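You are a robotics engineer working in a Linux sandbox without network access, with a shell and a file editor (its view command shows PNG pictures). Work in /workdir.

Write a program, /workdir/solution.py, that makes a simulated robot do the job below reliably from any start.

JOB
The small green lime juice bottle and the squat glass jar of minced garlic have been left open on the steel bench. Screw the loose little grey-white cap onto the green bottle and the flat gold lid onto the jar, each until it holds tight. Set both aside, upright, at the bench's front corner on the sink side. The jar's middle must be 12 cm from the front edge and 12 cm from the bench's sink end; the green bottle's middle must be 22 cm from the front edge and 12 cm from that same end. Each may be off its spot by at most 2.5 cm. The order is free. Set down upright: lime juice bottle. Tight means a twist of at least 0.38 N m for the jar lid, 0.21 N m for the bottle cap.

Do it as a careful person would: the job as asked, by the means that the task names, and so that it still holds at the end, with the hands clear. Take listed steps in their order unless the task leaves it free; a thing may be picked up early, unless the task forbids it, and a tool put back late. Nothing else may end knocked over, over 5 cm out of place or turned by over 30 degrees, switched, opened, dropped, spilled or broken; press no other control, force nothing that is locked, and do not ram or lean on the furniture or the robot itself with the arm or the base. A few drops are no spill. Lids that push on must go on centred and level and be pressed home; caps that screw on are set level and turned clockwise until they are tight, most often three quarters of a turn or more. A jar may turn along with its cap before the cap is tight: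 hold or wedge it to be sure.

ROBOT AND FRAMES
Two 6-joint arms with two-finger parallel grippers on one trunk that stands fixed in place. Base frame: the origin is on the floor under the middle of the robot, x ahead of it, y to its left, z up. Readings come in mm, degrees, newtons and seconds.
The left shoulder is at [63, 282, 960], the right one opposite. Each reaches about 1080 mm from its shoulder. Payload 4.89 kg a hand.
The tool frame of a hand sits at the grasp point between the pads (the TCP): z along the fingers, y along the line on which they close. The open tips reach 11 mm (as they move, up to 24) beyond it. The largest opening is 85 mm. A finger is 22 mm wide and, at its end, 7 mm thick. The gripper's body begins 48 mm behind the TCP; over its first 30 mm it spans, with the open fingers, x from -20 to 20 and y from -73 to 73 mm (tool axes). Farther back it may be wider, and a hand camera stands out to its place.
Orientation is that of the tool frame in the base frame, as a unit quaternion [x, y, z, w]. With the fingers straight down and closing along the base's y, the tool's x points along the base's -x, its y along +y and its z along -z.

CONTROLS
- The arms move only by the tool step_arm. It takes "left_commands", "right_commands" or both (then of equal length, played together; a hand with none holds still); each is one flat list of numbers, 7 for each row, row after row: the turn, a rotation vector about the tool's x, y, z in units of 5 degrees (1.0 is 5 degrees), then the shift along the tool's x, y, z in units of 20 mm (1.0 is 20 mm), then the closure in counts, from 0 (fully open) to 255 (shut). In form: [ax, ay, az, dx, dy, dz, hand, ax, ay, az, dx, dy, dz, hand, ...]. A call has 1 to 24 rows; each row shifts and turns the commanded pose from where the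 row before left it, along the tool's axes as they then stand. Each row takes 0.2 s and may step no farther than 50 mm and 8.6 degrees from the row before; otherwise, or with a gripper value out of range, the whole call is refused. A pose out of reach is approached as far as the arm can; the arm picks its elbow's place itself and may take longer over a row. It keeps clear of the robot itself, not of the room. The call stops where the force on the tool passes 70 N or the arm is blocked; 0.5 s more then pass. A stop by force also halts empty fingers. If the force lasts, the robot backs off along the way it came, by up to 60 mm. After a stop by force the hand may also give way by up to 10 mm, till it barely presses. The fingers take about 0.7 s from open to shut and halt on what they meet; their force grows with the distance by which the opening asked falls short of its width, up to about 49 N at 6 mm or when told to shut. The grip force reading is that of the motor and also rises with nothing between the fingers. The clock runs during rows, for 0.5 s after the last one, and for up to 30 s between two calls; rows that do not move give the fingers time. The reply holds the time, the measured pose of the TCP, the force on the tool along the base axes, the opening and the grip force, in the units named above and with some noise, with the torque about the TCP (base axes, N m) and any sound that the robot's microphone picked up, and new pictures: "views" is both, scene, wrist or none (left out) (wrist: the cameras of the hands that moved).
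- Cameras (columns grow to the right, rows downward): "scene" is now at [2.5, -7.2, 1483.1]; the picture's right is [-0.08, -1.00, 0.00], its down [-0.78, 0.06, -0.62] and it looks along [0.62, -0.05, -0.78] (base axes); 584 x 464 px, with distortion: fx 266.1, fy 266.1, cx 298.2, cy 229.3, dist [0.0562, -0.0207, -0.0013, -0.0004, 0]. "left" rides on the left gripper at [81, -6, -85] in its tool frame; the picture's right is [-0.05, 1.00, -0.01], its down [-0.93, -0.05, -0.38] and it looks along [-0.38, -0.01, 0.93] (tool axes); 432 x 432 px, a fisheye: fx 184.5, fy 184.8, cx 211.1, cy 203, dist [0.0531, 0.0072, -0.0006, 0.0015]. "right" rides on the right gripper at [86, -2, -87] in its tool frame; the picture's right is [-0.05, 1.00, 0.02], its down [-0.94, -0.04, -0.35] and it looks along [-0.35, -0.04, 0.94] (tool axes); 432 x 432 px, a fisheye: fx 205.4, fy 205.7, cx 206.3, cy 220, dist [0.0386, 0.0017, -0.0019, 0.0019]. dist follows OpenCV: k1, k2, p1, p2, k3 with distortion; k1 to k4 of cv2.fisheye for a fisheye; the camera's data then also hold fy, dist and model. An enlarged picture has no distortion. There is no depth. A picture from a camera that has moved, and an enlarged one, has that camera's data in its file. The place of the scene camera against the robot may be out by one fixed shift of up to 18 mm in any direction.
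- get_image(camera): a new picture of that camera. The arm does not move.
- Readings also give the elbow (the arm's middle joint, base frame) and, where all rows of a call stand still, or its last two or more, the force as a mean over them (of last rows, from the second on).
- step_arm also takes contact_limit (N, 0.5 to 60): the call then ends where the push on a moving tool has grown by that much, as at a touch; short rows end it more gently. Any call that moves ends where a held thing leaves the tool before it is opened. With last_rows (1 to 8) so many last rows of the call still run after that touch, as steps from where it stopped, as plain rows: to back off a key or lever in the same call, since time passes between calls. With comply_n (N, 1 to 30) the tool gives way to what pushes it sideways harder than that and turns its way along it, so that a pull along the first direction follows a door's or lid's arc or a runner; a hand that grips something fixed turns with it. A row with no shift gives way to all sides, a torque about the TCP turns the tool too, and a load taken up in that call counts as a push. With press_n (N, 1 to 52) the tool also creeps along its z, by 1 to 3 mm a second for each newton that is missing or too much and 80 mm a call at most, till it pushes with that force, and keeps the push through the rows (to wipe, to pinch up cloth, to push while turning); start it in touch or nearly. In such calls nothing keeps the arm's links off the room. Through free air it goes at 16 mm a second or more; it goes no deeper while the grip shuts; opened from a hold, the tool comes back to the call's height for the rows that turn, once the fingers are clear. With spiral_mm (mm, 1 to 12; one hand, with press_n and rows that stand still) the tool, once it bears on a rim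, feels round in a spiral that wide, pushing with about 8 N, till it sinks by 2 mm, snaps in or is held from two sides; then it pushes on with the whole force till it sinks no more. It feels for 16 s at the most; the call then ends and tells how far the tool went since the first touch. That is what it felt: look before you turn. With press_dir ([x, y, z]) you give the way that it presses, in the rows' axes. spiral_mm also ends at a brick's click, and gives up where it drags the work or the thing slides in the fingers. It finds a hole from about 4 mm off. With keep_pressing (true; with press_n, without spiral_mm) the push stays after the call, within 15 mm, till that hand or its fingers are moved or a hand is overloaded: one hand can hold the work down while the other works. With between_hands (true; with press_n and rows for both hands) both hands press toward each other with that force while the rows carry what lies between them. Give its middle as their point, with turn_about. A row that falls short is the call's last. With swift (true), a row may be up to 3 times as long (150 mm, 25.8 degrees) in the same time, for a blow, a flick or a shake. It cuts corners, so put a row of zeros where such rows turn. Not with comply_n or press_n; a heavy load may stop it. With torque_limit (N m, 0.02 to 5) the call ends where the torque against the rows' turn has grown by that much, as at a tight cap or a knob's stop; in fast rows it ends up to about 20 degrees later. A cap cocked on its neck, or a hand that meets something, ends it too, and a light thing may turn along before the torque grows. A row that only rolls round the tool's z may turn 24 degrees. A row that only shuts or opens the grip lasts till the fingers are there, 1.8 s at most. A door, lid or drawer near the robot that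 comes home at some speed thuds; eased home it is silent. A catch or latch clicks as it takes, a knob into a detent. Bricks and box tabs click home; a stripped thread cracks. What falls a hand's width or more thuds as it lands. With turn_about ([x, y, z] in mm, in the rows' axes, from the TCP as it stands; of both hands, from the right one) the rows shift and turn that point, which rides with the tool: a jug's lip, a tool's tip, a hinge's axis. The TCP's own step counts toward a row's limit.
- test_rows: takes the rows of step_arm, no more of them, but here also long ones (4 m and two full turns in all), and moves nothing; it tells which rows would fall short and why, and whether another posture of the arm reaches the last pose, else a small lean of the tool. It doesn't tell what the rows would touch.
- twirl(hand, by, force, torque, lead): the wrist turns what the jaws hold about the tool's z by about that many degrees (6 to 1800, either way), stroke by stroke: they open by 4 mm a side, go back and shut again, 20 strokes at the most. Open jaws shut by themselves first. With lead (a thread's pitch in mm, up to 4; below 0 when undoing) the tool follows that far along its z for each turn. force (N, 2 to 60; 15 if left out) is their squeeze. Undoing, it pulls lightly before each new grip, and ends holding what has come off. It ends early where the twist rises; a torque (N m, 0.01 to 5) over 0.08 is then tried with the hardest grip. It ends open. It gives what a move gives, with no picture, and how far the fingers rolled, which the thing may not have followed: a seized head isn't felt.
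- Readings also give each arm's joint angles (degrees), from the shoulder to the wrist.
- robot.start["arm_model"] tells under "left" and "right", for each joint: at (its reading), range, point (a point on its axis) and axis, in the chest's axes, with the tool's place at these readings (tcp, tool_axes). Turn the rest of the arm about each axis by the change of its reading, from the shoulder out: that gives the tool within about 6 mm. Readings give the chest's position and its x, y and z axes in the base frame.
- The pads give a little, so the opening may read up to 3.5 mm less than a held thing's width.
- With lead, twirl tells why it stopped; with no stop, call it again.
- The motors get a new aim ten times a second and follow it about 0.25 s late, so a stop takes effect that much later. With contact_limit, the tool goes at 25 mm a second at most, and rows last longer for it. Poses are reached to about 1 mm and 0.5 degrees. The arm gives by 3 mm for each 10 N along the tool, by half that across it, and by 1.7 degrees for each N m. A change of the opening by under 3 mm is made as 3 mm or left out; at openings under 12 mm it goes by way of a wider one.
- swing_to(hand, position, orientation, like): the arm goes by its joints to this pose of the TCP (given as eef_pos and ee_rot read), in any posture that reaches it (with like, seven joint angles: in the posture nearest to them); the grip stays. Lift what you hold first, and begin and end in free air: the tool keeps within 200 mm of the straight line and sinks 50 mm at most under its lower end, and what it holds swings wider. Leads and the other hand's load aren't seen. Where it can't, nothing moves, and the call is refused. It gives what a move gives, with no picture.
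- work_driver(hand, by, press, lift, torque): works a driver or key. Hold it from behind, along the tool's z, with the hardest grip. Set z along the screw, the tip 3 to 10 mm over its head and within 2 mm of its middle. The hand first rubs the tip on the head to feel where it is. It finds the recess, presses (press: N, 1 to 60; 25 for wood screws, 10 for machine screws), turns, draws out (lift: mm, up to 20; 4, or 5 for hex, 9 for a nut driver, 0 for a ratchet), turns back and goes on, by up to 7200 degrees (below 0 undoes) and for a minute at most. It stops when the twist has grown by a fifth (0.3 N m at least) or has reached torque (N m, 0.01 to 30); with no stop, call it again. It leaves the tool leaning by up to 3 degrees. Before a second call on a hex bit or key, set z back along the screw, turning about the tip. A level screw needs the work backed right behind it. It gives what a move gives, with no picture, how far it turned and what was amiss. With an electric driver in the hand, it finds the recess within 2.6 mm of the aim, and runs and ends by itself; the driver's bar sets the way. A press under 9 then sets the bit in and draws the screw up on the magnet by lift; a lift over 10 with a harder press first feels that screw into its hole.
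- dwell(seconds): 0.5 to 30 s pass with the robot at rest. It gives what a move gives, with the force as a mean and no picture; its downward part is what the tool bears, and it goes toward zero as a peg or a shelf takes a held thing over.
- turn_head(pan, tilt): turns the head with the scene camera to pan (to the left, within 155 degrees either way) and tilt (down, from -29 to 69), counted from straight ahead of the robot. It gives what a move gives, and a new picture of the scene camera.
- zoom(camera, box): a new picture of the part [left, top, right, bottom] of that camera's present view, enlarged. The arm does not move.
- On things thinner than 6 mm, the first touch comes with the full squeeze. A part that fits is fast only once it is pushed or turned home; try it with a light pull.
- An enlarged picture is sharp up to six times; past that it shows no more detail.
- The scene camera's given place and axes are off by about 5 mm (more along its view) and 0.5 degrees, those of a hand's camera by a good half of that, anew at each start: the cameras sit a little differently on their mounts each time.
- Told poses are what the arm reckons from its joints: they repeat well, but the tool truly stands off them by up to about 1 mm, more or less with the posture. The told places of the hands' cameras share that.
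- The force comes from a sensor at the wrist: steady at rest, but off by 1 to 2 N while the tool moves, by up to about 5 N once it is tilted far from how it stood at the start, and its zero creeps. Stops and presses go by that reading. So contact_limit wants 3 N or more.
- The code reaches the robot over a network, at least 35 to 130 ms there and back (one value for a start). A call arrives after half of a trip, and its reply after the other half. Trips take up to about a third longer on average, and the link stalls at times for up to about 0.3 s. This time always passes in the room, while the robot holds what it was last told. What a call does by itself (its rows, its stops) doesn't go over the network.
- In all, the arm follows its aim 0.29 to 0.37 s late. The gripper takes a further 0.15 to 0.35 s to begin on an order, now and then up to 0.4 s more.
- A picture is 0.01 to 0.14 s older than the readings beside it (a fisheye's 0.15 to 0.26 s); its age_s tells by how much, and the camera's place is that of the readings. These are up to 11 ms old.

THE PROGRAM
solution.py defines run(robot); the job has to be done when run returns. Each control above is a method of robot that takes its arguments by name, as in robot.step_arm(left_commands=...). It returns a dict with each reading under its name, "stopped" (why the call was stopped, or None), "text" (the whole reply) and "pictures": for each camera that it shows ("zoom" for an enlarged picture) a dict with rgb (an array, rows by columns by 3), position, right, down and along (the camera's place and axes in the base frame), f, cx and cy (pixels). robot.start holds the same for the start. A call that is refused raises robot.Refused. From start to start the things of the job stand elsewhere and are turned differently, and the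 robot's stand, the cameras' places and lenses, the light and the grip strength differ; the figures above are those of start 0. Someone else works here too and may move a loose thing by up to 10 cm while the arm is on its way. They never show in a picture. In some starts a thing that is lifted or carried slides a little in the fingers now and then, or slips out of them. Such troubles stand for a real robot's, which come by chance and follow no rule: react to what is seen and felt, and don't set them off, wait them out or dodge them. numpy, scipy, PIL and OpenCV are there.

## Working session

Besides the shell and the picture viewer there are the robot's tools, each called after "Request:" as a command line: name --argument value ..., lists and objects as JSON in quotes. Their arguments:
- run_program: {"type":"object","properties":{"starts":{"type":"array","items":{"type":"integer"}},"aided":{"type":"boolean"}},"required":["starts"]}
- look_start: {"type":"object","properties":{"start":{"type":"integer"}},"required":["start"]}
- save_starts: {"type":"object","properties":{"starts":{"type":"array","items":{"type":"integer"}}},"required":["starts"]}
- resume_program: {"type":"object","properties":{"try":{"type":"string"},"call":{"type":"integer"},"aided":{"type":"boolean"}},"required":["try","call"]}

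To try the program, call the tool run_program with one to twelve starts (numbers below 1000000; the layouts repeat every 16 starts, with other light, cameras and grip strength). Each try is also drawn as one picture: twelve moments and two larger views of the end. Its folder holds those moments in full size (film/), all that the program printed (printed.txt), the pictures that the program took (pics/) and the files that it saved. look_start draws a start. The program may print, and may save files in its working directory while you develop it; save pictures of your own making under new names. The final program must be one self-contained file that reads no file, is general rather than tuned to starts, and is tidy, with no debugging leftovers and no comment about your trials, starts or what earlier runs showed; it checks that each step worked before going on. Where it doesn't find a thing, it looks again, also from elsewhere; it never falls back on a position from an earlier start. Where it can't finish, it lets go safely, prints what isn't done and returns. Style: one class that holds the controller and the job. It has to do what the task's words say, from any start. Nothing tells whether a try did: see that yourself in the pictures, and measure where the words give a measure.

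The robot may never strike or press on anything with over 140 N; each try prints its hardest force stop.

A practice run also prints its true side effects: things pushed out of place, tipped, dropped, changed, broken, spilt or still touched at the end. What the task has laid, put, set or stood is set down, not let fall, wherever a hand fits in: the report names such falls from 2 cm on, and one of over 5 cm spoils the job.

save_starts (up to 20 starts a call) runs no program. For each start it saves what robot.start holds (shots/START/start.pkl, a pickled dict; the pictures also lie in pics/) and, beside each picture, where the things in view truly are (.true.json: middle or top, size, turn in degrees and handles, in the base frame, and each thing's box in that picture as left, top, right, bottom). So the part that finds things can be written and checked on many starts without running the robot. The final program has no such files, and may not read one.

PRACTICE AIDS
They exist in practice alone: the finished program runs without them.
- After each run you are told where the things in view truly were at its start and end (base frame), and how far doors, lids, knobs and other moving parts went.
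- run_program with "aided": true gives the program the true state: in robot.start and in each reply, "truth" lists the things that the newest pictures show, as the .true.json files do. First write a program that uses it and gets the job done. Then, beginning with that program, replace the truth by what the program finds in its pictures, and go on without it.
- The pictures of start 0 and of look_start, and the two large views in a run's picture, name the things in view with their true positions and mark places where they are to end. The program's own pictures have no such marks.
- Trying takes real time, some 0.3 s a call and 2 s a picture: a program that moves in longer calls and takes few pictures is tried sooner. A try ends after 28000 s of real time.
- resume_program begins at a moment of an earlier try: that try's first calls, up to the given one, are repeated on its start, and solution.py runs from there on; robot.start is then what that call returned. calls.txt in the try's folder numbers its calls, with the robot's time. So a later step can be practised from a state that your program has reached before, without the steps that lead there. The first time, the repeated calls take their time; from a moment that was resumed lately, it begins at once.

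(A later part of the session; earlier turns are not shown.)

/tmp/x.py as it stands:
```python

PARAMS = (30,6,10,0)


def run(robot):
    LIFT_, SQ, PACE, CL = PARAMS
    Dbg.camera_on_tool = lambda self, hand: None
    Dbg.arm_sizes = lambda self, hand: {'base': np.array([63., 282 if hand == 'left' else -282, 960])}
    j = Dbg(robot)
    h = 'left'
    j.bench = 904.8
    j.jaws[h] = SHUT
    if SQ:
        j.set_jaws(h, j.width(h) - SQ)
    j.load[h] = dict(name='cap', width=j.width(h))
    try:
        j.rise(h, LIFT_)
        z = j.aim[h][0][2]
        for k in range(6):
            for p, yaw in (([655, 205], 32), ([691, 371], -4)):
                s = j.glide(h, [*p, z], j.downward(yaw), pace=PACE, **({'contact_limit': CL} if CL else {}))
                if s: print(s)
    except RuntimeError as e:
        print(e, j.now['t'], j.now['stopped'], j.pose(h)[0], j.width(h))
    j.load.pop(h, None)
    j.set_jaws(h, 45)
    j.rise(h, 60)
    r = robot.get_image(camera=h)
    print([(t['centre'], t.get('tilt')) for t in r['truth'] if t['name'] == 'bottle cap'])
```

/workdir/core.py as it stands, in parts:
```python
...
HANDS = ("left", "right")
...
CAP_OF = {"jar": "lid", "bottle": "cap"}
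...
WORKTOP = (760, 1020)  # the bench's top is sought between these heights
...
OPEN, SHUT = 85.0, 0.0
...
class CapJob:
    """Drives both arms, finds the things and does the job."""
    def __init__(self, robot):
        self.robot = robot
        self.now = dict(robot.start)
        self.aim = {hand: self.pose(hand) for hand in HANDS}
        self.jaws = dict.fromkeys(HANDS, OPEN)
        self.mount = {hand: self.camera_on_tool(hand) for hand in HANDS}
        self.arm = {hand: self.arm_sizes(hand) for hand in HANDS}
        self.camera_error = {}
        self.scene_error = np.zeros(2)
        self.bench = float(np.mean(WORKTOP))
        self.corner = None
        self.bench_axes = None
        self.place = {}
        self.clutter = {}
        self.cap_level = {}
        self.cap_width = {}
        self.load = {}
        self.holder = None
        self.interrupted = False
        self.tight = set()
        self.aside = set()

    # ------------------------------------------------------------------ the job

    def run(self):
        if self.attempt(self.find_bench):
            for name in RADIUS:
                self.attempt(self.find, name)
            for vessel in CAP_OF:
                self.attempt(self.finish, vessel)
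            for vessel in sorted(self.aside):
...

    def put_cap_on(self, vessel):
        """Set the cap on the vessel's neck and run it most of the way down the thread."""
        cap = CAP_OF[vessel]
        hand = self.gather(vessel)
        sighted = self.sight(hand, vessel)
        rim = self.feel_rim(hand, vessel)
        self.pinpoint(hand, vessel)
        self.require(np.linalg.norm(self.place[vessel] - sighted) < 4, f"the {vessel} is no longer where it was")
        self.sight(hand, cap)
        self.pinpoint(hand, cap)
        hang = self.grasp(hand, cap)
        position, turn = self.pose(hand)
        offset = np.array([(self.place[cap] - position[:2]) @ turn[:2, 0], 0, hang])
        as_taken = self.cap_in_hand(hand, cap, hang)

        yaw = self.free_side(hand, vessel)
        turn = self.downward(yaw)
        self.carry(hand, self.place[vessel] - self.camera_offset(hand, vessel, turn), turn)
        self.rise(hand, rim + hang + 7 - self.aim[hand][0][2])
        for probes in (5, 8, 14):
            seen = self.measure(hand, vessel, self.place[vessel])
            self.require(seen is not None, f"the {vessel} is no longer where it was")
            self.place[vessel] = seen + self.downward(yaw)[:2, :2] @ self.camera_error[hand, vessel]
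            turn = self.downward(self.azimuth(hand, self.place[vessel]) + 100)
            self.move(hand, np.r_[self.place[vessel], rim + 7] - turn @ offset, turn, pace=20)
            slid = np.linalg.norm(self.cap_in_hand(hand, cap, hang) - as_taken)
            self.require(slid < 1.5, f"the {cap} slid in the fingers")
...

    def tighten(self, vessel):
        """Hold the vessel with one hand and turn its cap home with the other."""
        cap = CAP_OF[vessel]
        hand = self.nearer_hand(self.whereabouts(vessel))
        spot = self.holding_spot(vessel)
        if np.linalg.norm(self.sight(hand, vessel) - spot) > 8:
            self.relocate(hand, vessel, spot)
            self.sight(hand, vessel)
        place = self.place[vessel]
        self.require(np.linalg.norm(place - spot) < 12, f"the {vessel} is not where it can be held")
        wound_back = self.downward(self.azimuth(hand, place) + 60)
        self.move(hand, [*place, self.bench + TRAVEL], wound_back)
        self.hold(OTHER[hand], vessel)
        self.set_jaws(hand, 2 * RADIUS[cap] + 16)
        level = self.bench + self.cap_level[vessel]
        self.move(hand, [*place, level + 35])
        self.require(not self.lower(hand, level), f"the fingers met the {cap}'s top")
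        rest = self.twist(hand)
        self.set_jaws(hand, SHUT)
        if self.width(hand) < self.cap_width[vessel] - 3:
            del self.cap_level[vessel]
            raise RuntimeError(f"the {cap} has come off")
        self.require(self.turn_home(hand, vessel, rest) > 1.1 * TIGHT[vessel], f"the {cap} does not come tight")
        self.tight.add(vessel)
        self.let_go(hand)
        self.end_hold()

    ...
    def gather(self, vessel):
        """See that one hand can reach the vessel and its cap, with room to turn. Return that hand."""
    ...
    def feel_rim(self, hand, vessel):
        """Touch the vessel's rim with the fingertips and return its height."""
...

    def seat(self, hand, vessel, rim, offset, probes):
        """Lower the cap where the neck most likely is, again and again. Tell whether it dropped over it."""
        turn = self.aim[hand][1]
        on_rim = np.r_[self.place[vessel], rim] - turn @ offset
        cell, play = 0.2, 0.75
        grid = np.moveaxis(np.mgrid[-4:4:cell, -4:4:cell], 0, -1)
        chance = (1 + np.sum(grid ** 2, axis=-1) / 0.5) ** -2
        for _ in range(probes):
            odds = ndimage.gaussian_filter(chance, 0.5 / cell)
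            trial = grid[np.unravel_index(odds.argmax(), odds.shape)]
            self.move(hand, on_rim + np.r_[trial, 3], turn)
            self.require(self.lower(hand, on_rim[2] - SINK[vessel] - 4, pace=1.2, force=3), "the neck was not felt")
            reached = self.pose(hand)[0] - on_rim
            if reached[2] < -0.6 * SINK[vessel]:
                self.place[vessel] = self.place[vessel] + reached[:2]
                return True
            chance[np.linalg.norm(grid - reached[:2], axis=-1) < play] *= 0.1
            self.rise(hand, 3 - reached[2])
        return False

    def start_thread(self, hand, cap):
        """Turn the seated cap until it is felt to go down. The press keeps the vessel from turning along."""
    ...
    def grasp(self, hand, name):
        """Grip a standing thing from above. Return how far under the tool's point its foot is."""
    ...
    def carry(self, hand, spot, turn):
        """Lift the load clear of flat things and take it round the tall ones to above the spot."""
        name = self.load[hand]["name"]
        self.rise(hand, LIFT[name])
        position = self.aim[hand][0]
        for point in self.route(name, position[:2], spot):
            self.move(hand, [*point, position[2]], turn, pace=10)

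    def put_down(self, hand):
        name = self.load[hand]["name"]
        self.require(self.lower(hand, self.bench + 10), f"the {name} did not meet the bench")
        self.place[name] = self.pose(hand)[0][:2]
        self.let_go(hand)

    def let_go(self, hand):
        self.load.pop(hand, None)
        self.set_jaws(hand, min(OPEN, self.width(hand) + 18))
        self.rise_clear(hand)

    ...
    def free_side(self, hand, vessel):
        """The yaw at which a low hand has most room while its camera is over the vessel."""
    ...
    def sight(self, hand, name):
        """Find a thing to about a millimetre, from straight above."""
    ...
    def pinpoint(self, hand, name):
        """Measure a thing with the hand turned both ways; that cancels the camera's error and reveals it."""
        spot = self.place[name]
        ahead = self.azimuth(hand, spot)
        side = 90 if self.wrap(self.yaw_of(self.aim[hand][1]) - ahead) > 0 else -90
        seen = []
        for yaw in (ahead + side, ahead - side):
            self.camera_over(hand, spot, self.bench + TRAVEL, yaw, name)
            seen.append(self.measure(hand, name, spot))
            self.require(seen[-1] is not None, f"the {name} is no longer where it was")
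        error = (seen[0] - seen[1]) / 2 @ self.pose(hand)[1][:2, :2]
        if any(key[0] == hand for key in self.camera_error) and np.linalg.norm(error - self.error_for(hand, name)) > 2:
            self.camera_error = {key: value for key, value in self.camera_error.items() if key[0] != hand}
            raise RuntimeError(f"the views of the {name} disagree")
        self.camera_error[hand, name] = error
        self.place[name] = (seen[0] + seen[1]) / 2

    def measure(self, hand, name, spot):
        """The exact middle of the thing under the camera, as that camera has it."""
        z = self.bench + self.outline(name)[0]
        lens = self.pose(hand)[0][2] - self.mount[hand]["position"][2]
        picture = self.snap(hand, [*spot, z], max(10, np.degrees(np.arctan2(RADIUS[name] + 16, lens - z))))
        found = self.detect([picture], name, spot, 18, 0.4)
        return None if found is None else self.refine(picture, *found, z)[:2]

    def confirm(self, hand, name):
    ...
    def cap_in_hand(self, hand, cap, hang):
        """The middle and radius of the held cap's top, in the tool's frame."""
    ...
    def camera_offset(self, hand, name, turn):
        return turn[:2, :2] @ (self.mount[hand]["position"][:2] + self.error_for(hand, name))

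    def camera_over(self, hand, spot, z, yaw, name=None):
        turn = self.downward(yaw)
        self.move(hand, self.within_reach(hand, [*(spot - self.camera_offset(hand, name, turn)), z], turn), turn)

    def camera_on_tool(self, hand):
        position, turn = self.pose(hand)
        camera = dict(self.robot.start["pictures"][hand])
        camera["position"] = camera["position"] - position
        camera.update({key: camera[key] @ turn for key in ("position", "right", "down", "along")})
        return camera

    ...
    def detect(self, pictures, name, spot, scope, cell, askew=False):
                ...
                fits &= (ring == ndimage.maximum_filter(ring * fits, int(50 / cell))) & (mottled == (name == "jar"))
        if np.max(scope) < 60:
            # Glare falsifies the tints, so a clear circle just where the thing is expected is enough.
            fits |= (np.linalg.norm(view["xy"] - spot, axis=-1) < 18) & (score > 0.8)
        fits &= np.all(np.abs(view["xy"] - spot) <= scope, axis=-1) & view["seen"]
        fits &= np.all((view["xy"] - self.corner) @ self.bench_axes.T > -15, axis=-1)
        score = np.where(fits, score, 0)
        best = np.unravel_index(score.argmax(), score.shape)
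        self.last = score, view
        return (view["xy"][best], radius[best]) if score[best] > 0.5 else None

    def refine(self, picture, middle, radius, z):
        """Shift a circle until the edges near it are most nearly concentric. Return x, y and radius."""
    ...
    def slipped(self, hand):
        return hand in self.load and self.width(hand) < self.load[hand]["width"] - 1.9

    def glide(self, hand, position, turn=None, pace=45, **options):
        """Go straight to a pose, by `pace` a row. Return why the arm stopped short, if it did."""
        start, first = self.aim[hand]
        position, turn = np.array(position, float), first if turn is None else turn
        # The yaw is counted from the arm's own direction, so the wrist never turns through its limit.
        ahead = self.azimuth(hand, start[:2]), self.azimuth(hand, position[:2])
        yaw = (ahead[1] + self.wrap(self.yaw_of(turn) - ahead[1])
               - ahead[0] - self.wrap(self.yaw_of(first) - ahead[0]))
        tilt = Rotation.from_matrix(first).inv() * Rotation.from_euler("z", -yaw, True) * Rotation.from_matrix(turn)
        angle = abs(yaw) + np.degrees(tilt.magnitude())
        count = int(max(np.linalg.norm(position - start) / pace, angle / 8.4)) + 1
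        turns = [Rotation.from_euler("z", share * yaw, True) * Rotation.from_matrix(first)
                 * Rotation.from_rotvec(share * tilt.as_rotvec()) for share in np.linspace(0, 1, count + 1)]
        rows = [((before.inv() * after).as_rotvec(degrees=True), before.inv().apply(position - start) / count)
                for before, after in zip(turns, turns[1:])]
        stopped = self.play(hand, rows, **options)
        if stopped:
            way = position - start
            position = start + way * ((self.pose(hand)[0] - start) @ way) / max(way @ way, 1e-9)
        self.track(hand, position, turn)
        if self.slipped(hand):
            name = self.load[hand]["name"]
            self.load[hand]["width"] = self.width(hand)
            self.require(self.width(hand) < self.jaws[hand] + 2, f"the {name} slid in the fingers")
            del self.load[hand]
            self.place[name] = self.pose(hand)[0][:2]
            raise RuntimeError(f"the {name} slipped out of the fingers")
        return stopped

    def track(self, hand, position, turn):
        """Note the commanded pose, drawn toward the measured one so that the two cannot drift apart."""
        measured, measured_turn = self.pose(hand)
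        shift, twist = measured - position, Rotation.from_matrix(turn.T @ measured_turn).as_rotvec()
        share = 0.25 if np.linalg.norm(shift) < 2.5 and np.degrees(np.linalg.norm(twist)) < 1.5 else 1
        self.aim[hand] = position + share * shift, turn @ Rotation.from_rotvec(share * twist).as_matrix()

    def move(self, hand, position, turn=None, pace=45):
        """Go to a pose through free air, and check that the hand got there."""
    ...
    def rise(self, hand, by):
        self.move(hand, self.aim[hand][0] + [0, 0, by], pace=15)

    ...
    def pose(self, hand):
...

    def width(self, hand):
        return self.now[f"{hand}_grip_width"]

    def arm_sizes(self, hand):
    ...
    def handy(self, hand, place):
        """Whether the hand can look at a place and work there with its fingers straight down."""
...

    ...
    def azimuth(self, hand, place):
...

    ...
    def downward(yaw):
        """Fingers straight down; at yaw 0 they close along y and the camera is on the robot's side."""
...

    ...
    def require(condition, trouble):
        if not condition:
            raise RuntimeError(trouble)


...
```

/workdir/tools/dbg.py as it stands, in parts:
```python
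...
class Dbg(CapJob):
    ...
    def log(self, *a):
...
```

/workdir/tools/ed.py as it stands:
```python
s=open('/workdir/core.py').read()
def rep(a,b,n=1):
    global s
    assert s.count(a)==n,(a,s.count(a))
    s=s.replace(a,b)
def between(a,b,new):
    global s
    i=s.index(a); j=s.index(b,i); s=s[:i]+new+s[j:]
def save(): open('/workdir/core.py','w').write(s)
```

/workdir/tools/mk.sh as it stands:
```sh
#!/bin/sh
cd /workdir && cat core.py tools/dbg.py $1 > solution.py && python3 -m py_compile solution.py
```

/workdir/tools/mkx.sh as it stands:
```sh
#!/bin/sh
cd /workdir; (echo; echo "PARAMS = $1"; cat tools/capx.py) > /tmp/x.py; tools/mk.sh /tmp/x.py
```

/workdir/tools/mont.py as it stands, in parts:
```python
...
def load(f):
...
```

```bash
cd /workdir && cat > tools/botx.py <<'EOF'


def run(robot):
    YAW, PACE, SHORT = PARAMS
    Dbg.camera_on_tool = lambda self, hand: None
    Dbg.arm_sizes = lambda self, hand: {'base': np.array([63., 282 if hand == 'left' else -282, 960])}
    Dbg.in_reach = lambda *a: True
    j = Dbg(robot)
    h = 'left'
    j.bench = 903.9
    j.jaws[h] = 46.8 - 5.5
    j.load[h] = dict(name='bottle', width=j.width(h))
    tr = lambda: [(t['centre'], t.get('tilt')) for t in robot.get_image(camera=h)['truth'] if t['name'] == 'lime juice bottle']
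    try:
        j.rise(h, 18)
        z = j.aim[h][0][2]
        j.move(h, [640, 230 + SHORT, z], j.downward(YAW), pace=PACE)
        for k in range(6):
            for p in ([620, 20], [640, 230]):
                j.move(h, [*p, z], pace=PACE)
    except RuntimeError as e:
        print(e, j.now['t'], (j.now['stopped'] or '')[:70], j.pose(h)[0], j.width(h), tr())
    j.put_down(h) if h in j.load else j.let_go(h)
    print(tr())
EOF
sed -i 's#cat tools/capx.py#cat tools/${2:-capx}.py#' tools/mkx.sh; tools/mkx.sh "(-95,10,0)" botx
```

```text
(no output)
```

Request:
resume_program --try "024_start36" --call 238 --aided true

```text
start 36: the program ran to its end; ended at 669 s after 275 calls; force stops 0; side effects: none; picture: runs/032_start36/film.png
truly, at the start (base frame, mm): lime juice bottle middle [650.0, 271.0, 946.0], turned -173.0 degrees; garlic jar middle [584.0, 86.0, 927.0], turned 70.0 degrees; packing bench top [905.0, 356.0, 904.0], turned -89.0 degrees; bottle cap middle [620.0, 338.0, 915.0], turned -136.0 degrees; jar lid middle [623.0, -99.0, 909.0], turned -102.0 degrees; returned clamshell lid middle [835.0, 412.0, 969.0], turned to -0.0 degrees (shut 0.0, open 150.0); mouldy strawberry middle [815.0, 389.0, 921.0], turned -157.0 degrees; strawberry middle [838.0, 364.0, 923.0], turned 26.0 degrees; strawberry middle [796.0, 450.0, 923.0], turned 27.0 degrees; stirring paddle middle [790.0, -3.0, 908.0], turned -89.0 degrees; returned clamshell middle [835.0, 412.0, 928.0], turned -63.0 degrees
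truly, at the end (base frame, mm): lime juice bottle middle [640.0, 231.0, 946.0], turned 152.0 degrees; garlic jar middle [608.0, -351.0, 927.0], turned 51.0 degrees; packing bench top [905.0, 356.0, 904.0], turned -89.0 degrees; bottle cap middle [640.0, 231.0, 989.0], turned 102.0 degrees; mouldy strawberry middle [815.0, 389.0, 921.0], turned -157.0 degrees; strawberry middle [838.0, 364.0, 923.0], turned 26.0 degrees; returned clamshell lid middle [835.0, 412.0, 969.0], turned to -0.0 degrees (shut 0.0, open 150.0); stirring paddle middle [790.0, -3.0, 908.0], turned -89.0 degrees; strawberry middle [796.0, 450.0, 923.0], turned 27.0 degrees; returned clamshell middle [835.0, 412.0, 928.0], turned -63.0 degrees; strawberry middle [875.0, 375.0, 922.0], turned -152.0 degrees; strawberry middle [855.0, 428.0, 922.0], turned 27.0 degrees; strawberry middle [830.0, 458.0, 923.0], turned -155.0 degrees; jar lid middle [608.0, -351.0, 949.0], turned 140.0 degrees; colander middle [994.0, 87.0, 966.0], turned -29.0 degrees; strawberry middle [1051.0, 352.0, 923.0], turned -16.0 degrees
truly, parts that move: returned clamshell lid turns from 0 (shut) to 150 (open) degrees: -0 at the start, -0 to -0 on the way, -0 at the end; top supply cabinet drawer slides from 0 (shut) to 475 (open) mm: 0 at the start, 0 to 0 on the way, 0 at the end; second supply cabinet drawer slides from 0 (shut) to 475 (open) mm: 0 at the start, 0 to 0 on the way, 0 at the end; empty clamshell lid turns from 0 (shut) to 150 (open) degrees: -0 at the start, -0 to -0 on the way, -0 at the end
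[([640.0, 231.0, 946.0], 0)]
```

```bash
cd /workdir && tools/mkx.sh "(-5,10,0)" botx
```

```text
(no output)
```

Request:
resume_program --try "024_start36" --call 238 --aided true

```text
start 36: the program ran to its end; ended at 671 s after 276 calls; force stops 0; side effects: none; picture: runs/033_start36/film.png
truly, at the start (base frame, mm): lime juice bottle middle [650.0, 271.0, 946.0], turned -173.0 degrees; garlic jar middle [584.0, 86.0, 927.0], turned 70.0 degrees; packing bench top [905.0, 356.0, 904.0], turned -89.0 degrees; bottle cap middle [620.0, 338.0, 915.0], turned -136.0 degrees; jar lid middle [623.0, -99.0, 909.0], turned -102.0 degrees; returned clamshell lid middle [835.0, 412.0, 969.0], turned to -0.0 degrees (shut 0.0, open 150.0); mouldy strawberry middle [815.0, 389.0, 921.0], turned -157.0 degrees; strawberry middle [838.0, 364.0, 923.0], turned 26.0 degrees; strawberry middle [796.0, 450.0, 923.0], turned 27.0 degrees; stirring paddle middle [790.0, -3.0, 908.0], turned -89.0 degrees; returned clamshell middle [835.0, 412.0, 928.0], turned -63.0 degrees
truly, at the end (base frame, mm): lime juice bottle middle [639.0, 230.0, 946.0], turned -118.0 degrees; garlic jar middle [608.0, -351.0, 927.0], turned 51.0 degrees; packing bench top [905.0, 356.0, 904.0], turned -89.0 degrees; bottle cap middle [639.0, 230.0, 989.0], turned -168.0 degrees; mouldy strawberry middle [815.0, 389.0, 921.0], turned -157.0 degrees; strawberry middle [838.0, 364.0, 923.0], turned 26.0 degrees; returned clamshell lid middle [835.0, 412.0, 969.0], turned to -0.0 degrees (shut 0.0, open 150.0); stirring paddle middle [790.0, -3.0, 908.0], turned -89.0 degrees; strawberry middle [796.0, 450.0, 923.0], turned 27.0 degrees; returned clamshell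 middle [835.0, 412.0, 928.0], turned -63.0 degrees; strawberry middle [875.0, 375.0, 922.0], turned -152.0 degrees; strawberry middle [855.0, 428.0, 922.0], turned 27.0 degrees; strawberry middle [830.0, 458.0, 923.0], turned -155.0 degrees; jar lid middle [608.0, -351.0, 949.0], turned 140.0 degrees; colander middle [994.0, 87.0, 966.0], turned -29.0 degrees; strawberry middle [1050.0, 308.0, 922.0], turned 13.0 degrees
truly, parts that move: returned clamshell lid turns from 0 (shut) to 150 (open) degrees: -0 at the start, -0 to -0 on the way, -0 at the end; top supply cabinet drawer slides from 0 (shut) to 475 (open) mm: 0 at the start, 0 to 0 on the way, 0 at the end; second supply cabinet drawer slides from 0 (shut) to 475 (open) mm: 0 at the start, 0 to 0 on the way, 0 at the end
[([639.0, 230.0, 946.0], 0)]
```

```bash
cd /workdir && tools/mkx.sh "(-65,10,15)" botx
```

```text
(no output)
```

Request:
resume_program --try "024_start36" --call 238 --aided true

```text
start 36: the program ran to its end; ended at 667 s after 274 calls; force stops 0; side effects: none; picture: runs/034_start36/film.png
truly, at the start (base frame, mm): lime juice bottle middle [650.0, 271.0, 946.0], turned -173.0 degrees; garlic jar middle [584.0, 86.0, 927.0], turned 70.0 degrees; packing bench top [905.0, 356.0, 904.0], turned -89.0 degrees; bottle cap middle [620.0, 338.0, 915.0], turned -136.0 degrees; jar lid middle [623.0, -99.0, 909.0], turned -102.0 degrees; returned clamshell lid middle [835.0, 412.0, 969.0], turned to -0.0 degrees (shut 0.0, open 150.0); mouldy strawberry middle [815.0, 389.0, 921.0], turned -157.0 degrees; strawberry middle [838.0, 364.0, 923.0], turned 26.0 degrees; strawberry middle [796.0, 450.0, 923.0], turned 27.0 degrees; stirring paddle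 middle [790.0, -3.0, 908.0], turned -89.0 degrees; returned clamshell middle [835.0, 412.0, 928.0], turned -63.0 degrees
truly, at the end (base frame, mm): lime juice bottle middle [642.0, 224.0, 946.0], turned -179.0 degrees; garlic jar middle [608.0, -351.0, 927.0], turned 51.0 degrees; packing bench top [905.0, 356.0, 904.0], turned -89.0 degrees; bottle cap middle [642.0, 224.0, 989.0], turned 131.0 degrees; mouldy strawberry middle [815.0, 389.0, 921.0], turned -157.0 degrees; strawberry middle [838.0, 364.0, 923.0], turned 26.0 degrees; returned clamshell lid middle [835.0, 412.0, 969.0], turned to -0.0 degrees (shut 0.0, open 150.0); stirring paddle middle [790.0, -3.0, 908.0], turned -89.0 degrees; strawberry middle [796.0, 450.0, 923.0], turned 27.0 degrees; returned clamshell middle [835.0, 412.0, 928.0], turned -63.0 degrees; strawberry middle [875.0, 375.0, 922.0], turned -152.0 degrees; strawberry middle [855.0, 428.0, 922.0], turned 27.0 degrees; strawberry middle [830.0, 458.0, 923.0], turned -155.0 degrees; jar lid middle [608.0, -351.0, 949.0], turned 140.0 degrees; colander middle [994.0, 87.0, 966.0], turned -29.0 degrees; strawberry middle [1050.0, 308.0, 922.0], turned 13.0 degrees
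truly, parts that move: returned clamshell lid turns from 0 (shut) to 150 (open) degrees: -0 at the start, -0 to -0 on the way, -0 at the end; top supply cabinet drawer slides from 0 (shut) to 475 (open) mm: 0 at the start, 0 to 0 on the way, 0 at the end; second supply cabinet drawer slides from 0 (shut) to 475 (open) mm: 0 at the start, 0 to 0 on the way, 0 at the end
[([642.0, 224.0, 946.0], 0)]
```

```bash
cd /workdir && for r in 032 033 034; do python3 - <<EOF
import re,itertools
L=open('runs/${r}_start36/log.txt').read()
z=[(m.group(1),m.group(2)) for m in re.finditer(r'T lime juice bottle \[[-\d.]+, [-\d.]+, ([\d.]+)\] yaw \S+ tilt (\d+)',L)]
print([(k,len(list(g))) for k,g in itertools.groupby([(round(float(a)/3)*3,b) for a,b in z])][:30])
w=re.findall(r' w ([\d.]+)',L)
print([(k,len(list(g))) for k,g in itertools.groupby(w)])
EOF
done
```

```text
[((945, '0'), 1), ((954, '0'), 1), ((963, '0'), 15), ((957, '1'), 1), ((960, '1'), 1), ((957, '1'), 1), ((960, '1'), 1), ((957, '1'), 1), ((960, '1'), 1), ((957, '1'), 2), ((960, '1'), 1), ((957, '1'), 1), ((960, '1'), 3), ((957, '1'), 1), ((960, '1'), 1), ((957, '1'), 1), ((960, '1'), 1), ((957, '1'), 1), ((960, '1'), 1), ((957, '1'), 2), ((960, '1'), 1), ((957, '1'), 1), ((960, '1'), 1), ((957, '1'), 1), ((960, '1'), 1), ((957, '1'), 1), ((960, '1'), 1), ((957, '1'), 2), ((960, '1'), 2), ((957, '1'), 3)]
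[('47.1', 16), ('46.8', 256), ('65.7', 2)]
[((945, '0'), 1), ((954, '0'), 1), ((963, '0'), 16), ((960, '1'), 255), ((945, '0'), 1)]
[('47.1', 17), ('48.4', 1), ('47.1', 255), ('65.7', 2)]
[((945, '0'), 1), ((954, '0'), 1), ((963, '0'), 14), ((963, '1'), 1), ((960, '0'), 20), ((963, '4'), 23), ((963, '7'), 186), ((963, '9'), 9), ((963, '13'), 12), ((963, '17'), 4), ((951, '17'), 1), ((945, '0'), 1)]
[('47.1', 15), ('48.4', 1), ('47.1', 255), ('65.7', 2)]
```

```bash
cd /workdir && grep -H -E "[<!] bring_to_middle" runs/0[1-3]*/log.txt | sed 's/  */ /g' | cut -c1-90; python3 - <<'EOF'
import json,glob,numpy as np,pickle
rows=[]
for s in range(16):
    T={}
    for f in glob.glob(f'/workdir/shots/{s}/pics/*.true.json'):
        d=json.load(open(f))
        for t in (d if isinstance(d,list) else d.get('things',[])): T[t['name']]=t
    if 'packing bench' not in T: print(s,'no bench'); continue
    t=T['packing bench']; a=np.radians(t['yaw']); u=np.array([np.cos(a),np.sin(a)]); v=np.array([-u[1],u[0]]); k=t['size'][0]/1600
    c=np.array(t['top'][:2])+u*(t['size'][0]/2+20*k)-v*(t['size'][1]/2+20*k); ax=np.array([v,-u])
    f=lambda n: (np.round((np.array(T[n]['centre'][:2])-c)@ax.T).astype(int).tolist() if n in T else None)
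    print(s,np.round(c).astype(int),round(k,2),t['yaw'],'jar',f('garlic jar'),'lid',f('jar lid'),'bot',f('lime juice bottle'),'cap',f('bottle cap'),'pad',f('stirring paddle'),'spo',f('sponge'),'clam',f('returned clamshell'))
EOF
```

```text
runs/011_start8/log.txt: ! bring_to_middle RuntimeError('the bottle could not be located')
runs/021_start44/log.txt: < bring_to_middle jar place [708.8 40.6] err [-3.2, 0.6]
0 [ 530 -401] 0.98 -86.0 jar [242, 438] lid [161, 364] bot [92, 664] cap [141, 797] pad [320, 450] spo None clam [414, 832]
1 [ 562 -497] 0.97 -89.0 jar [171, 446] lid [145, 352] bot [140, 704] cap [139, 802] pad None spo None clam None
2 [ 570 -385] 0.98 -85.0 jar [131, 592] lid [134, 360] bot [257, 731] cap [160, 798] pad None spo None clam None
3 [ 484 -467] 0.98 -95.0 jar [242, 643] lid [153, 361] bot [62, 699] cap [149, 799] pad None spo None clam [381, 841]
4 [ 489 -471] 1.0 -89.0 jar [104, 556] lid [140, 370] bot [174, 738] cap [145, 807] pad None spo None clam [361, 877]
5 [ 497 -503] 0.97 -89.0 jar [32, 484] lid [148, 364] bot [193, 692] cap [146, 789] pad [252, 454] spo None clam [367, 847]
6 [ 592 -443] 1.03 -84.0 jar [224, 669] lid None bot [240, 789] cap [154, 850] pad None spo None clam None
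7 [ 572 -427] 1.0 -88.0 jar [182, 551] lid None bot [49, 605] cap None pad None spo None clam None
8 [ 503 -468] 1.0 -92.0 jar [138, 630] lid [139, 367] bot [22, 676] cap [148, 807] pad None spo None clam None
9 [ 565 -450] 1.03 -88.0 jar [143, 634] lid [142, 381] bot [269, 685] cap [155, 856] pad None spo None clam None
10 [ 565 -388] 1.0 -86.0 jar [237, 635] lid [139, 372] bot [245, 758] cap [158, 818] pad None spo None clam None
11 no bench
12 [ 577 -469] 1.03 -87.0 jar [184, 480] lid None bot [125, 620] cap None pad None spo None clam None
13 [ 487 -521] 0.97 -96.0 jar [32, 407] lid [145, 373] bot [46, 650] cap [145, 801] pad [294, 495] spo None clam None
14 [ 566 -486] 0.97 -88.0 jar [83, 523] lid [140, 356] bot [138, 617] cap [137, 789] pad [264, 419] spo None clam None
15 [ 584 -449] 1.0 -86.0 jar [58, 357] lid [157, 375] bot [49, 597] cap [163, 811] pad None spo None clam None
```

```bash
cd /workdir && cat > /tmp/x.py <<'EOF'


_sizes = CapJob.arm_sizes
def _short(self, hand):
    a = _sizes(self, hand)
    a['length'] -= 75
    return a
Dbg.arm_sizes = _short
EOF
tools/mk.sh /tmp/x.py; python3 - <<'EOF'
import pickle,sys,numpy as np
sys.path.insert(0,'/workdir')
import core
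class R: pass
r=R(); r.start=pickle.load(open('/workdir/shots/11/start.pkl','rb'))
j=core.CapJob(r)
for b in (867,937):
    j.bench=b
    print(j.arm['left'], max(d for d in range(500,1100) if j.handy('left',np.array([63+d,282.]))))
EOF
```

```text
{'base': array([ 60.1, 419.9, 960. ]), 'length': np.float64(816.992475830529), 'offset': np.float64(-134.01585), 'link': np.float64(99.99331188417055), 'tool': np.float64(242.04928)} 844
{'base': array([ 60.1, 419.9, 960. ]), 'length': np.float64(816.992475830529), 'offset': np.float64(-134.01585), 'link': np.float64(99.99331188417055), 'tool': np.float64(242.04928)} 811
```

```bash
cd /workdir && sed -i 's/-= 75/-= 55/' /tmp/x.py && tools/mk.sh /tmp/x.py
```

```text
(no output)
```

Request:
run_program --starts '[11,10,6,3,9]' --aided true

```text
start 11: the program ran to its end; ended at 648 s after 372 calls; force stops 0; side effects: none; picture: runs/035_start11/film.png
truly, at the start (base frame, mm): lime juice bottle middle [860.0, 235.0, 962.0], turned -46.0 degrees; garlic jar middle [786.0, -19.0, 942.0], turned -46.0 degrees; jar lid middle [709.0, -110.0, 923.0], turned -104.0 degrees
truly, at the end (base frame, mm): lime juice bottle middle [777.0, -378.0, 962.0], turned -85.0 degrees; garlic jar middle [677.0, -376.0, 942.0], turned -112.0 degrees; packing bench top [1008.0, 339.0, 917.0], turned -91.0 degrees; jar lid middle [677.0, -376.0, 965.0], turned 62.0 degrees; bottle cap middle [777.0, -378.0, 1007.0], turned 40.0 degrees
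truly, parts that move: top supply cabinet drawer slides from 0 (shut) to 487 (open) mm: 0 at the start, 0 to 0 on the way, 0 at the end; second supply cabinet drawer slides from 0 (shut) to 487 (open) mm: 0 at the start, 0 to 0 on the way, 0 at the end; returned clamshell lid turns from 0 (shut) to 150 (open) degrees: -0 at the start, -0 to -0 on the way, -0 at the end; empty clamshell lid turns from 0 (shut) to 150 (open) degrees: -0 at the start, -0 to -0 on the way, -0 at the end
Trouble: the fingers felt nothing
Both are closed tight and set aside.
calls 372 t 648.3 cpu 27 ['jar probes 1', 'jar twist 0.67/7', 'bottle probes 1', 'bottle twist 0.54/4'] {'jar': [677.58, -375.7], 'bottle': [777.57, -377.01]}

start 10: the program ran to its end; ended at 555 s after 323 calls; force stops 0; side effects: none; picture: runs/035_start10/film.png
truly, at the start (base frame, mm): lime juice bottle middle [757.0, 385.0, 941.0], turned 136.0 degrees; garlic jar middle [757.0, 262.0, 921.0], turned -122.0 degrees; packing bench top [937.0, 460.0, 897.0], turned -86.0 degrees; bottle cap middle [666.0, 439.0, 909.0], turned -44.0 degrees; jar lid middle [678.0, -7.0, 902.0], turned -32.0 degrees
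truly, at the end (base frame, mm): lime juice bottle middle [779.0, -258.0, 941.0], turned 140.0 degrees; garlic jar middle [679.0, -267.0, 921.0], turned -45.0 degrees; packing bench top [937.0, 460.0, 897.0], turned -86.0 degrees; jar lid middle [679.0, -267.0, 943.0], turned -16.0 degrees
truly, parts that move: top supply cabinet drawer slides from 0 (shut) to 475 (open) mm: 0 at the start, 0 to 0 on the way, 0 at the end; second supply cabinet drawer slides from 0 (shut) to 475 (open) mm: 0 at the start, 0 to 0 on the way, 0 at the end; returned clamshell lid turns from 0 (shut) to 150 (open) degrees: -0 at the start, -0 to -0 on the way, -0 at the end; empty clamshell lid turns from 0 (shut) to 150 (open) degrees: -0 at the start, -0 to -0 on the way, -0 at the end
Both are closed tight and set aside.
calls 323 t 555.1 cpu 24 ['jar probes 1', 'jar twist 0.62/5', 'bottle probes 1', 'bottle twist 0.35/3'] {'jar': [679.45, -266.34], 'bottle': [779.07, -257.63]}

start 6: the program ran to its end; ended at 586 s after 367 calls; force stops 0; side effects: none; picture: runs/035_start6/film.png
truly, at the start (base frame, mm): lime juice bottle middle [748.0, 367.0, 971.0], turned 105.0 degrees; garlic jar middle [745.0, 246.0, 952.0], turned 161.0 degrees; packing bench top [944.0, 442.0, 927.0], turned -84.0 degrees; bottle cap middle [656.0, 418.0, 938.0], turned -30.0 degrees
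truly, at the end (base frame, mm): lime juice bottle middle [800.0, -302.0, 971.0], turned 127.0 degrees; garlic jar middle [702.0, -315.0, 952.0], turned -98.0 degrees; packing bench top [944.0, 442.0, 927.0], turned -84.0 degrees; jar lid middle [702.0, -315.0, 975.0], turned 163.0 degrees
truly, parts that move: top supply cabinet drawer slides from 0 (shut) to 489 (open) mm: 0 at the start, 0 to 0 on the way, 0 at the end; second supply cabinet drawer slides from 0 (shut) to 489 (open) mm: 0 at the start, 0 to 0 on the way, 0 at the end; returned clamshell lid turns from 0 (shut) to 150 (open) degrees: -0 at the start, -0 to -0 on the way, -0 at the end; empty clamshell lid turns from 0 (shut) to 150 (open) degrees: -0 at the start, -0 to -0 on the way, -0 at the end
Both are closed tight and set aside.
calls 367 t 586.1 cpu 24 ['jar probes 1', 'jar twist 0.70/15', 'bottle probes 1', 'bottle twist 0.51/5'] {'jar': [701.76, -315.44], 'bottle': [801.07, -303.69]}

start 3: the program ran to its end; ended at 543 s after 324 calls; force stops 0; side effects: none; picture: runs/035_start3/film.png
truly, at the start (base frame, mm): lime juice bottle middle [607.0, 224.0, 929.0], turned -62.0 degrees; garlic jar middle [781.0, 153.0, 910.0], turned 129.0 degrees; packing bench top [974.0, 298.0, 886.0], turned -95.0 degrees; bottle cap middle [702.0, 316.0, 897.0], turned -37.0 degrees; strawberry middle [890.0, 362.0, 905.0], turned 44.0 degrees; jar lid middle [668.0, -121.0, 891.0], turned -101.0 degrees; returned clamshell lid middle [937.0, 338.0, 949.0], turned to -0.0 degrees (shut 0.0, open 150.0); strawberry middle [919.0, 380.0, 904.0], turned -137.0 degrees; mouldy strawberry middle [926.0, 310.0, 903.0], turned -140.0 degrees; returned clamshell middle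 [937.0, 338.0, 909.0], turned -46.0 degrees; strawberry middle [952.0, 358.0, 904.0], turned 44.0 degrees; strawberry middle [955.0, 293.0, 905.0], turned 43.0 degrees; strawberry middle [986.0, 314.0, 904.0], turned -135.0 degrees
truly, at the end (base frame, mm): lime juice bottle middle [709.0, -366.0, 929.0], turned -73.0 degrees; garlic jar middle [610.0, -357.0, 910.0], turned 139.0 degrees; packing bench top [974.0, 298.0, 886.0], turned -95.0 degrees; jar lid middle [610.0, -357.0, 932.0], turned -17.0 degrees; bottle cap middle [709.0, -366.0, 972.0], turned 141.0 degrees
truly, parts that move: returned clamshell lid turns from 0 (shut) to 150 (open) degrees: -0 at the start, -0 to -0 on the way, -0 at the end; top supply cabinet drawer slides from 0 (shut) to 466 (open) mm: 0 at the start, 0 to 0 on the way, 0 at the end; second supply cabinet drawer slides from 0 (shut) to 466 (open) mm: 0 at the start, 0 to 0 on the way, 0 at the end; spray bottle trigger turns from 0 (shut) to 20 (open) degrees: -0 at the start, -0 to -0 on the way, -0 at the end; empty clamshell lid turns from 0 (shut) to 150 (open) degrees: -0 at the start, -0 to -0 on the way, -0 at the end
Both are closed tight and set aside.
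calls 324 t 542.9 cpu 25 ['jar probes 2', 'jar twist 0.63/4', 'bottle probes 1', 'bottle twist 0.35/3'] {'jar': [609.75, -355.89], 'bottle': [709.33, -365.04]}

start 9: the program ran to its end; ended at 587 s after 339 calls; force stops 0; side effects: none; picture: runs/035_start9/film.png
truly, at the start (base frame, mm): lime juice bottle middle [810.0, 244.0, 964.0], turned 147.0 degrees; garlic jar middle [685.0, 189.0, 942.0], turned -174.0 degrees; packing bench top [978.0, 410.0, 918.0], turned -88.0 degrees; bottle cap middle [690.0, 411.0, 930.0], turned -106.0 degrees; jar lid middle [693.0, -64.0, 924.0], turned -140.0 degrees
truly, at the end (base frame, mm): lime juice bottle middle [784.0, -324.0, 964.0], turned 176.0 degrees; garlic jar middle [684.0, -329.0, 942.0], turned 111.0 degrees; packing bench top [978.0, 410.0, 918.0], turned -88.0 degrees; jar lid middle [684.0, -329.0, 965.0], turned 5.0 degrees; bottle cap middle [784.0, -324.0, 1008.0], turned 111.0 degrees
truly, parts that move: top supply cabinet drawer slides from 0 (shut) to 489 (open) mm: 0 at the start, 0 to 0 on the way, 0 at the end; second supply cabinet drawer slides from 0 (shut) to 489 (open) mm: 0 at the start, 0 to 0 on the way, 0 at the end; returned clamshell lid turns from 0 (shut) to 150 (open) degrees: -0 at the start, -0 to -0 on the way, -0 at the end; empty clamshell lid turns from 0 (shut) to 150 (open) degrees: -0 at the start, -0 to -0 on the way, -0 at the end
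Both are closed tight and set aside.
calls 339 t 586.5 cpu 25 ['jar probes 1', 'jar twist 0.78/5', 'bottle probes 3', 'bottle twist 0.55/4'] {'jar': [683.68, -328.42], 'bottle': [783.57, -323.84]}
```

```bash
cd /workdir; grep -H -E "[<!] bring_to_middle" runs/035*/log.txt | sed 's/  */ /g' | cut -c1-100; python3 tools/st.py runs/035_start*; python3 tools/corner.py runs/035_start*; for d in runs/035_start*; do echo $d $(grep -oE "T (lime juice bottle|garlic jar) .* tilt [0-9]+" $d/log.txt | awk '{print $NF}' | sort -n | tail -1); done; ls runs | tail -3
```

```text
runs/035_start11/log.txt: < bring_to_middle jar place [663.5 40.3] err [-0.5, 0.3]
runs/035_start11/log.txt: < bring_to_middle bottle place [662.4 -0.5] err [0.4, 0.5]
runs/035_start3/log.txt: < bring_to_middle lid place [622.6 0.2] err [-0.4, 0.2]
runs/035_start6/log.txt: < bring_to_middle lid place [644.6 -0.2] err [0.6, -1.2]
runs/035_start9/log.txt: < bring_to_middle lid place [648.5 -0.2] err [-0.5, 0.8]
runs/035_start10 jar: along -153 dz -1.9 shift 1 total 263 | bottle: along 3 dz -2.4 shift 1 total 270 |
runs/035_start11 jar: along 1 dz -2.4 shift 1 total 270 | bottle: along -2 dz -2.4 shift 2 total 270 |
runs/035_start3 jar: along 1 dz -2.5 shift 1 total 270 | bottle: along 0 dz -2.1 shift 1 total 272 |
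runs/035_start6 jar: along -170 dz -3.1 shift 0 total 270 | bottle: along -1 dz -2.5 shift 2 total 269 |
runs/035_start9 jar: along 3 dz -2.3 shift 1 total 269 | bottle: along 0 dz -2.6 shift 0 total 271 |
035_start10 room 95 [16.  9.] [  3. -15.] [ 7. -3.] 0.7
035_start11 room 198 [ -5. -24.] [4. 1.] [ 3. -3.] 0.2
/035_start3 room 103 [-4. -9.] [-8.  5.] [-1.  1.] -0.2
/035_start6 room 134 [-12.  -1.] [ 4. -5.] [ 5. -5.] 0.7
/035_start9 room 157 [16. 16.] [ 4. -6.] [ 7. -4.] 0.7
runs/035_start10 1
runs/035_start11 0
runs/035_start3 0
runs/035_start6 1
runs/035_start9 1
035_start3
035_start6
035_start9
```

```bash
cd /workdir && cat tools/corner.py; python3 tools/corner.py runs/01[56]_* runs/02[1-6]_* runs/03[015]_* 2>/dev/null | python3 -c "
import sys,re,numpy as np
E=[]
for l in sys.stdin:
    a=re.findall(r'\[([^\]]*)\]',l)
    if len(a)<3: continue
    p,q=[np.array(x.split(),float) for x in a[-2:]]
    E.append((np.linalg.norm((p+q)/2),l.strip(),(p+q)/2))
E.sort(key=lambda e:-e[0])
print(len(E),np.mean([e[2] for e in E],0),np.std([e[2] for e in E],0))
for e in E[:8]: print(round(e[0],1),e[1])
"
```

```text
import sys,re; sys.path.insert(0,'/workdir/tools')
from off import *
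np.set_printoptions(precision=0,suppress=True)
for d in sys.argv[1:]:
    ns=sorted(int(re.findall(r'z(\d+)',f)[-1]) for f in glob.glob(d+'/z*.pkl')); last=ld(d,f'z{ns[-1]}')['T']; ns=ns[:5]
    if 'packing bench' not in last: continue
    P=[ld(d,f'z{n}') for n in ns]; j=job(last); tiles=[p['pic'] for p in P[:3]]; z=j.bench; j.bench=890
    try:
        c,ax=j.find_corner(tiles,*CORNER_AREA); middle=c+np.array([150,150])@ax
        view=j.plan_view([P[4]['pic']],middle,890,170,1.0)
        room=ndimage.distance_transform_edt(~j.cluttered(view)&view['seen'])
        j.bench=z; rough=j.find_corner(tiles,*CORNER_AREA)[0]
        r=[j.find_corner([p['pic']],rough+110,250) for p in P[3:]]
        print(d[-11:],'room %.0f'%room.max(),rough-j.corner,*[a-j.corner for a,b in r],'%.1f'%np.degrees(r[0][1][0,1]-j.bench_axes[0,1]))
    except Exception as e: print(d,e)
69 [ 1.44927536 -0.97826087] [4.24873803 3.02817061]
10.3 021_start42 room 122 [7. 8.] [14. -3.] [ 6. -2.] 1.0
10.3 035_start10 room 95 [16.  9.] [  3. -15.] [ 7. -3.] 0.7
10.1 015_start26 room 121 [12.  3.] [ 6. -7.] [12. -2.] 0.7
9.0 031_start58 room 114 [-26.   0.] [-8.  3.] [-7.  7.] -0.5
9.0 025_start42 room 122 [9. 8.] [13.  1.] [ 5. -1.] 0.7
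8.5 031_start53 room 104 [-32.  -4.] [-10.   3.] [-5.  5.] -0.7
8.4 031_start57 room 106 [-11.   2.] [ 4. -5.] [12. 10.] -0.0
7.8 021_start39 room 121 [12. -8.] [  1. -10.] [ 6. -4.] 0.5
```

```bash
cd /workdir && PYTHONPATH=tools python3 - <<'EOF'
from ed import *
rep("        self.last = score, view\n","")
between("    def put_cap_on(self, vessel):","    def tighten(self, vessel):",'''    def put_cap_on(self, vessel):
        """Set the cap on the vessel's neck and run it most of the way down the thread."""
        cap = CAP_OF[vessel]
        hand = self.gather(vessel)
        sighted = self.sight(hand, vessel)
        rim = self.feel_rim(hand, vessel)
        self.pinpoint(hand, vessel)
        self.require(np.linalg.norm(self.place[vessel] - sighted) < 4, f"the {vessel} is no longer where it was")
        self.sight(hand, cap)
        self.pinpoint(hand, cap)
        hang = self.grasp(hand, cap)
        self.bring_onto_neck(hand, vessel, rim, hang)
        self.start_thread(hand, cap)
        self.cap_level[vessel] = self.pose(hand)[0][2] - self.bench
        self.cap_width[vessel] = self.width(hand)
        del self.place[cap]
        self.let_go(hand)

''')
rep('''    def seat(self, hand, vessel, rim, offset, probes):''','''    def bring_onto_neck(self, hand, vessel, rim, hang):
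        """Carry the gripped cap to the vessel and seat it, measuring the neck anew whenever that fails."""
        cap = CAP_OF[vessel]
        position, turn = self.pose(hand)
        offset = np.array([(self.place[cap] - position[:2]) @ turn[:2, 0], 0, hang])
        as_taken = self.cap_in_hand(hand, cap, hang)
        yaw, level = self.free_side(hand, vessel), rim + hang + 7
        looking = self.downward(yaw)
        self.carry(hand, self.place[vessel] - self.camera_offset(hand, vessel, looking), looking)
        for probes in (5, 8, 14):
            self.rise(hand, level - self.aim[hand][0][2])
            self.camera_over(hand, self.place[vessel], level, yaw, vessel)
            seen = self.measure(hand, vessel, self.place[vessel])
            self.place[vessel] = seen + looking[:2, :2] @ self.camera_error[hand, vessel]
            turn = self.downward(self.azimuth(hand, self.place[vessel]) + 100)
            self.move(hand, np.r_[self.place[vessel], level - hang] - turn @ offset, turn, pace=20)
            slid = np.linalg.norm(self.cap_in_hand(hand, cap, hang) - as_taken)
            self.require(slid < 1.5, f"the {cap} slid in the fingers")
            if self.seat(hand, vessel, rim, offset, probes):
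                return
        raise RuntimeError(f"the {cap} does not drop over the neck")

    def seat(self, hand, vessel, rim, offset, probes):''')
rep('''            seen.append(self.measure(hand, name, spot))
            self.require(seen[-1] is not None, f"the {name} is no longer where it was")
''','''            seen.append(self.measure(hand, name, spot))
''')
rep('''        return None if found is None else self.refine(picture, *found, z)[:2]
''','''        self.require(found is not None, f"the {name} is no longer where it was")
        return self.refine(picture, *found, z)[:2]
''')
between("        self.robot = robot\n","    # ------------------------------------------------------------------ the job",'''        self.robot = robot
        self.now = dict(robot.start)  # the newest readings
        self.aim = {hand: self.pose(hand) for hand in HANDS}  # commanded poses
        self.jaws = dict.fromkeys(HANDS, OPEN)  # commanded openings
        self.mount = {hand: self.camera_on_tool(hand) for hand in HANDS}
        self.arm = {hand: self.arm_sizes(hand) for hand in HANDS}
        self.camera_error = {}  # by hand and thing, in the tool's x and y
        self.scene_error = np.zeros(2)
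        self.bench = float(np.mean(WORKTOP))  # height of the top, a guess until it is felt
        self.corner = None
        self.bench_axes = None  # inward from the front edge and from the sink end
        self.place = {}  # where each thing stands, if known
        self.clutter = {}  # points round each thing that are not bare steel
        self.cap_level = {}  # height at which each fitted cap is gripped
        self.cap_width = {}
        self.load = {}  # what each hand carries
        self.holder = None  # the hand that steadies a vessel, and its way in
        self.interrupted = False
        self.tight = set()
        self.aside = set()

''')
rep('''        self.track(hand, position, turn)
        if self.slipped(hand):
            name = self.load[hand]["name"]
            self.load[hand]["width"] = self.width(hand)
            self.require(self.width(hand) < self.jaws[hand] + 2, f"the {name} slid in the fingers")
            del self.load[hand]
            self.place[name] = self.pose(hand)[0][:2]
            raise RuntimeError(f"the {name} slipped out of the fingers")
        return stopped
''','''        self.track(hand, position, turn)
        self.check_load(hand)
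        return stopped
''')
rep('''    def glide(self, hand''','''    def check_load(self, hand):
        """Break off if the load has slid. If it is gone altogether, note where to look for it."""
        if self.slipped(hand):
            name = self.load[hand]["name"]
            self.load[hand]["width"] = self.width(hand)
            if self.width(hand) > self.jaws[hand] + 2:
                raise RuntimeError(f"the {name} slid in the fingers")
            del self.load[hand]
            self.place[name] = self.pose(hand)[0][:2]
            raise RuntimeError(f"the {name} slipped out of the fingers")

    def glide(self, hand''')
save()
EOF
python3 -m pyflakes core.py 2>&1 | head; awk 'length>120' core.py | head; grep -n "self.measure(" core.py; cp core.py solution.py; python3 -m py_compile solution.py; wc -l solution.py; grep -nE "open\(|truth|pickle|start [0-9]" solution.py
```

```text
python3.13: No module named pyflakes
240:            seen = self.measure(hand, vessel, self.place[vessel])
559:            seen.append(self.measure(hand, name, spot))
973 solution.py
```

Request:
run_program --starts '[100]'

```text
start 100: the program ran to its end; ended at 700 s after 397 calls; force stops 0; side effects: none; picture: runs/036_start100/film.png
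truly, at the start (base frame, mm): lime juice bottle middle [650.0, 270.0, 946.0], turned -173.0 degrees; garlic jar middle [584.0, 86.0, 927.0], turned 70.0 degrees; packing bench top [905.0, 356.0, 904.0], turned -89.0 degrees; bottle cap middle [620.0, 338.0, 915.0], turned -136.0 degrees; returned clamshell lid middle [835.0, 412.0, 969.0], turned to -0.0 degrees (shut 0.0, open 150.0); mouldy strawberry middle [815.0, 388.0, 921.0], turned -157.0 degrees; strawberry middle [796.0, 450.0, 923.0], turned 27.0 degrees; strawberry middle [838.0, 363.0, 923.0], turned 26.0 degrees; returned clamshell middle [835.0, 412.0, 928.0], turned -63.0 degrees; jar lid middle [623.0, -99.0, 909.0], turned -102.0 degrees; strawberry middle [830.0, 458.0, 923.0], turned -155.0 degrees; strawberry middle [855.0, 428.0, 922.0], turned 27.0 degrees; strawberry middle [875.0, 374.0, 922.0], turned -152.0 degrees; stirring paddle middle [790.0, -4.0, 908.0], turned -89.0 degrees
truly, at the end (base frame, mm): lime juice bottle middle [707.0, -347.0, 946.0], turned 159.0 degrees; garlic jar middle [608.0, -350.0, 927.0], turned 62.0 degrees; packing bench top [905.0, 356.0, 904.0], turned -89.0 degrees; jar lid middle [608.0, -350.0, 949.0], turned 107.0 degrees; bottle cap middle [707.0, -347.0, 988.0], turned 40.0 degrees
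truly, parts that move: returned clamshell lid turns from 0 (shut) to 150 (open) degrees: -0 at the start, -0 to -0 on the way, -0 at the end; top supply cabinet drawer slides from 0 (shut) to 475 (open) mm: 0 at the start, 0 to 0 on the way, 0 at the end; second supply cabinet drawer slides from 0 (shut) to 475 (open) mm: 0 at the start, 0 to 0 on the way, 0 at the end; empty clamshell lid turns from 0 (shut) to 150 (open) degrees: -0 at the start, -0 to -0 on the way, -0 at the end
Trouble: the lid slid in the fingers
Trouble: the lid slid in the fingers
Both are closed tight and set aside.
```

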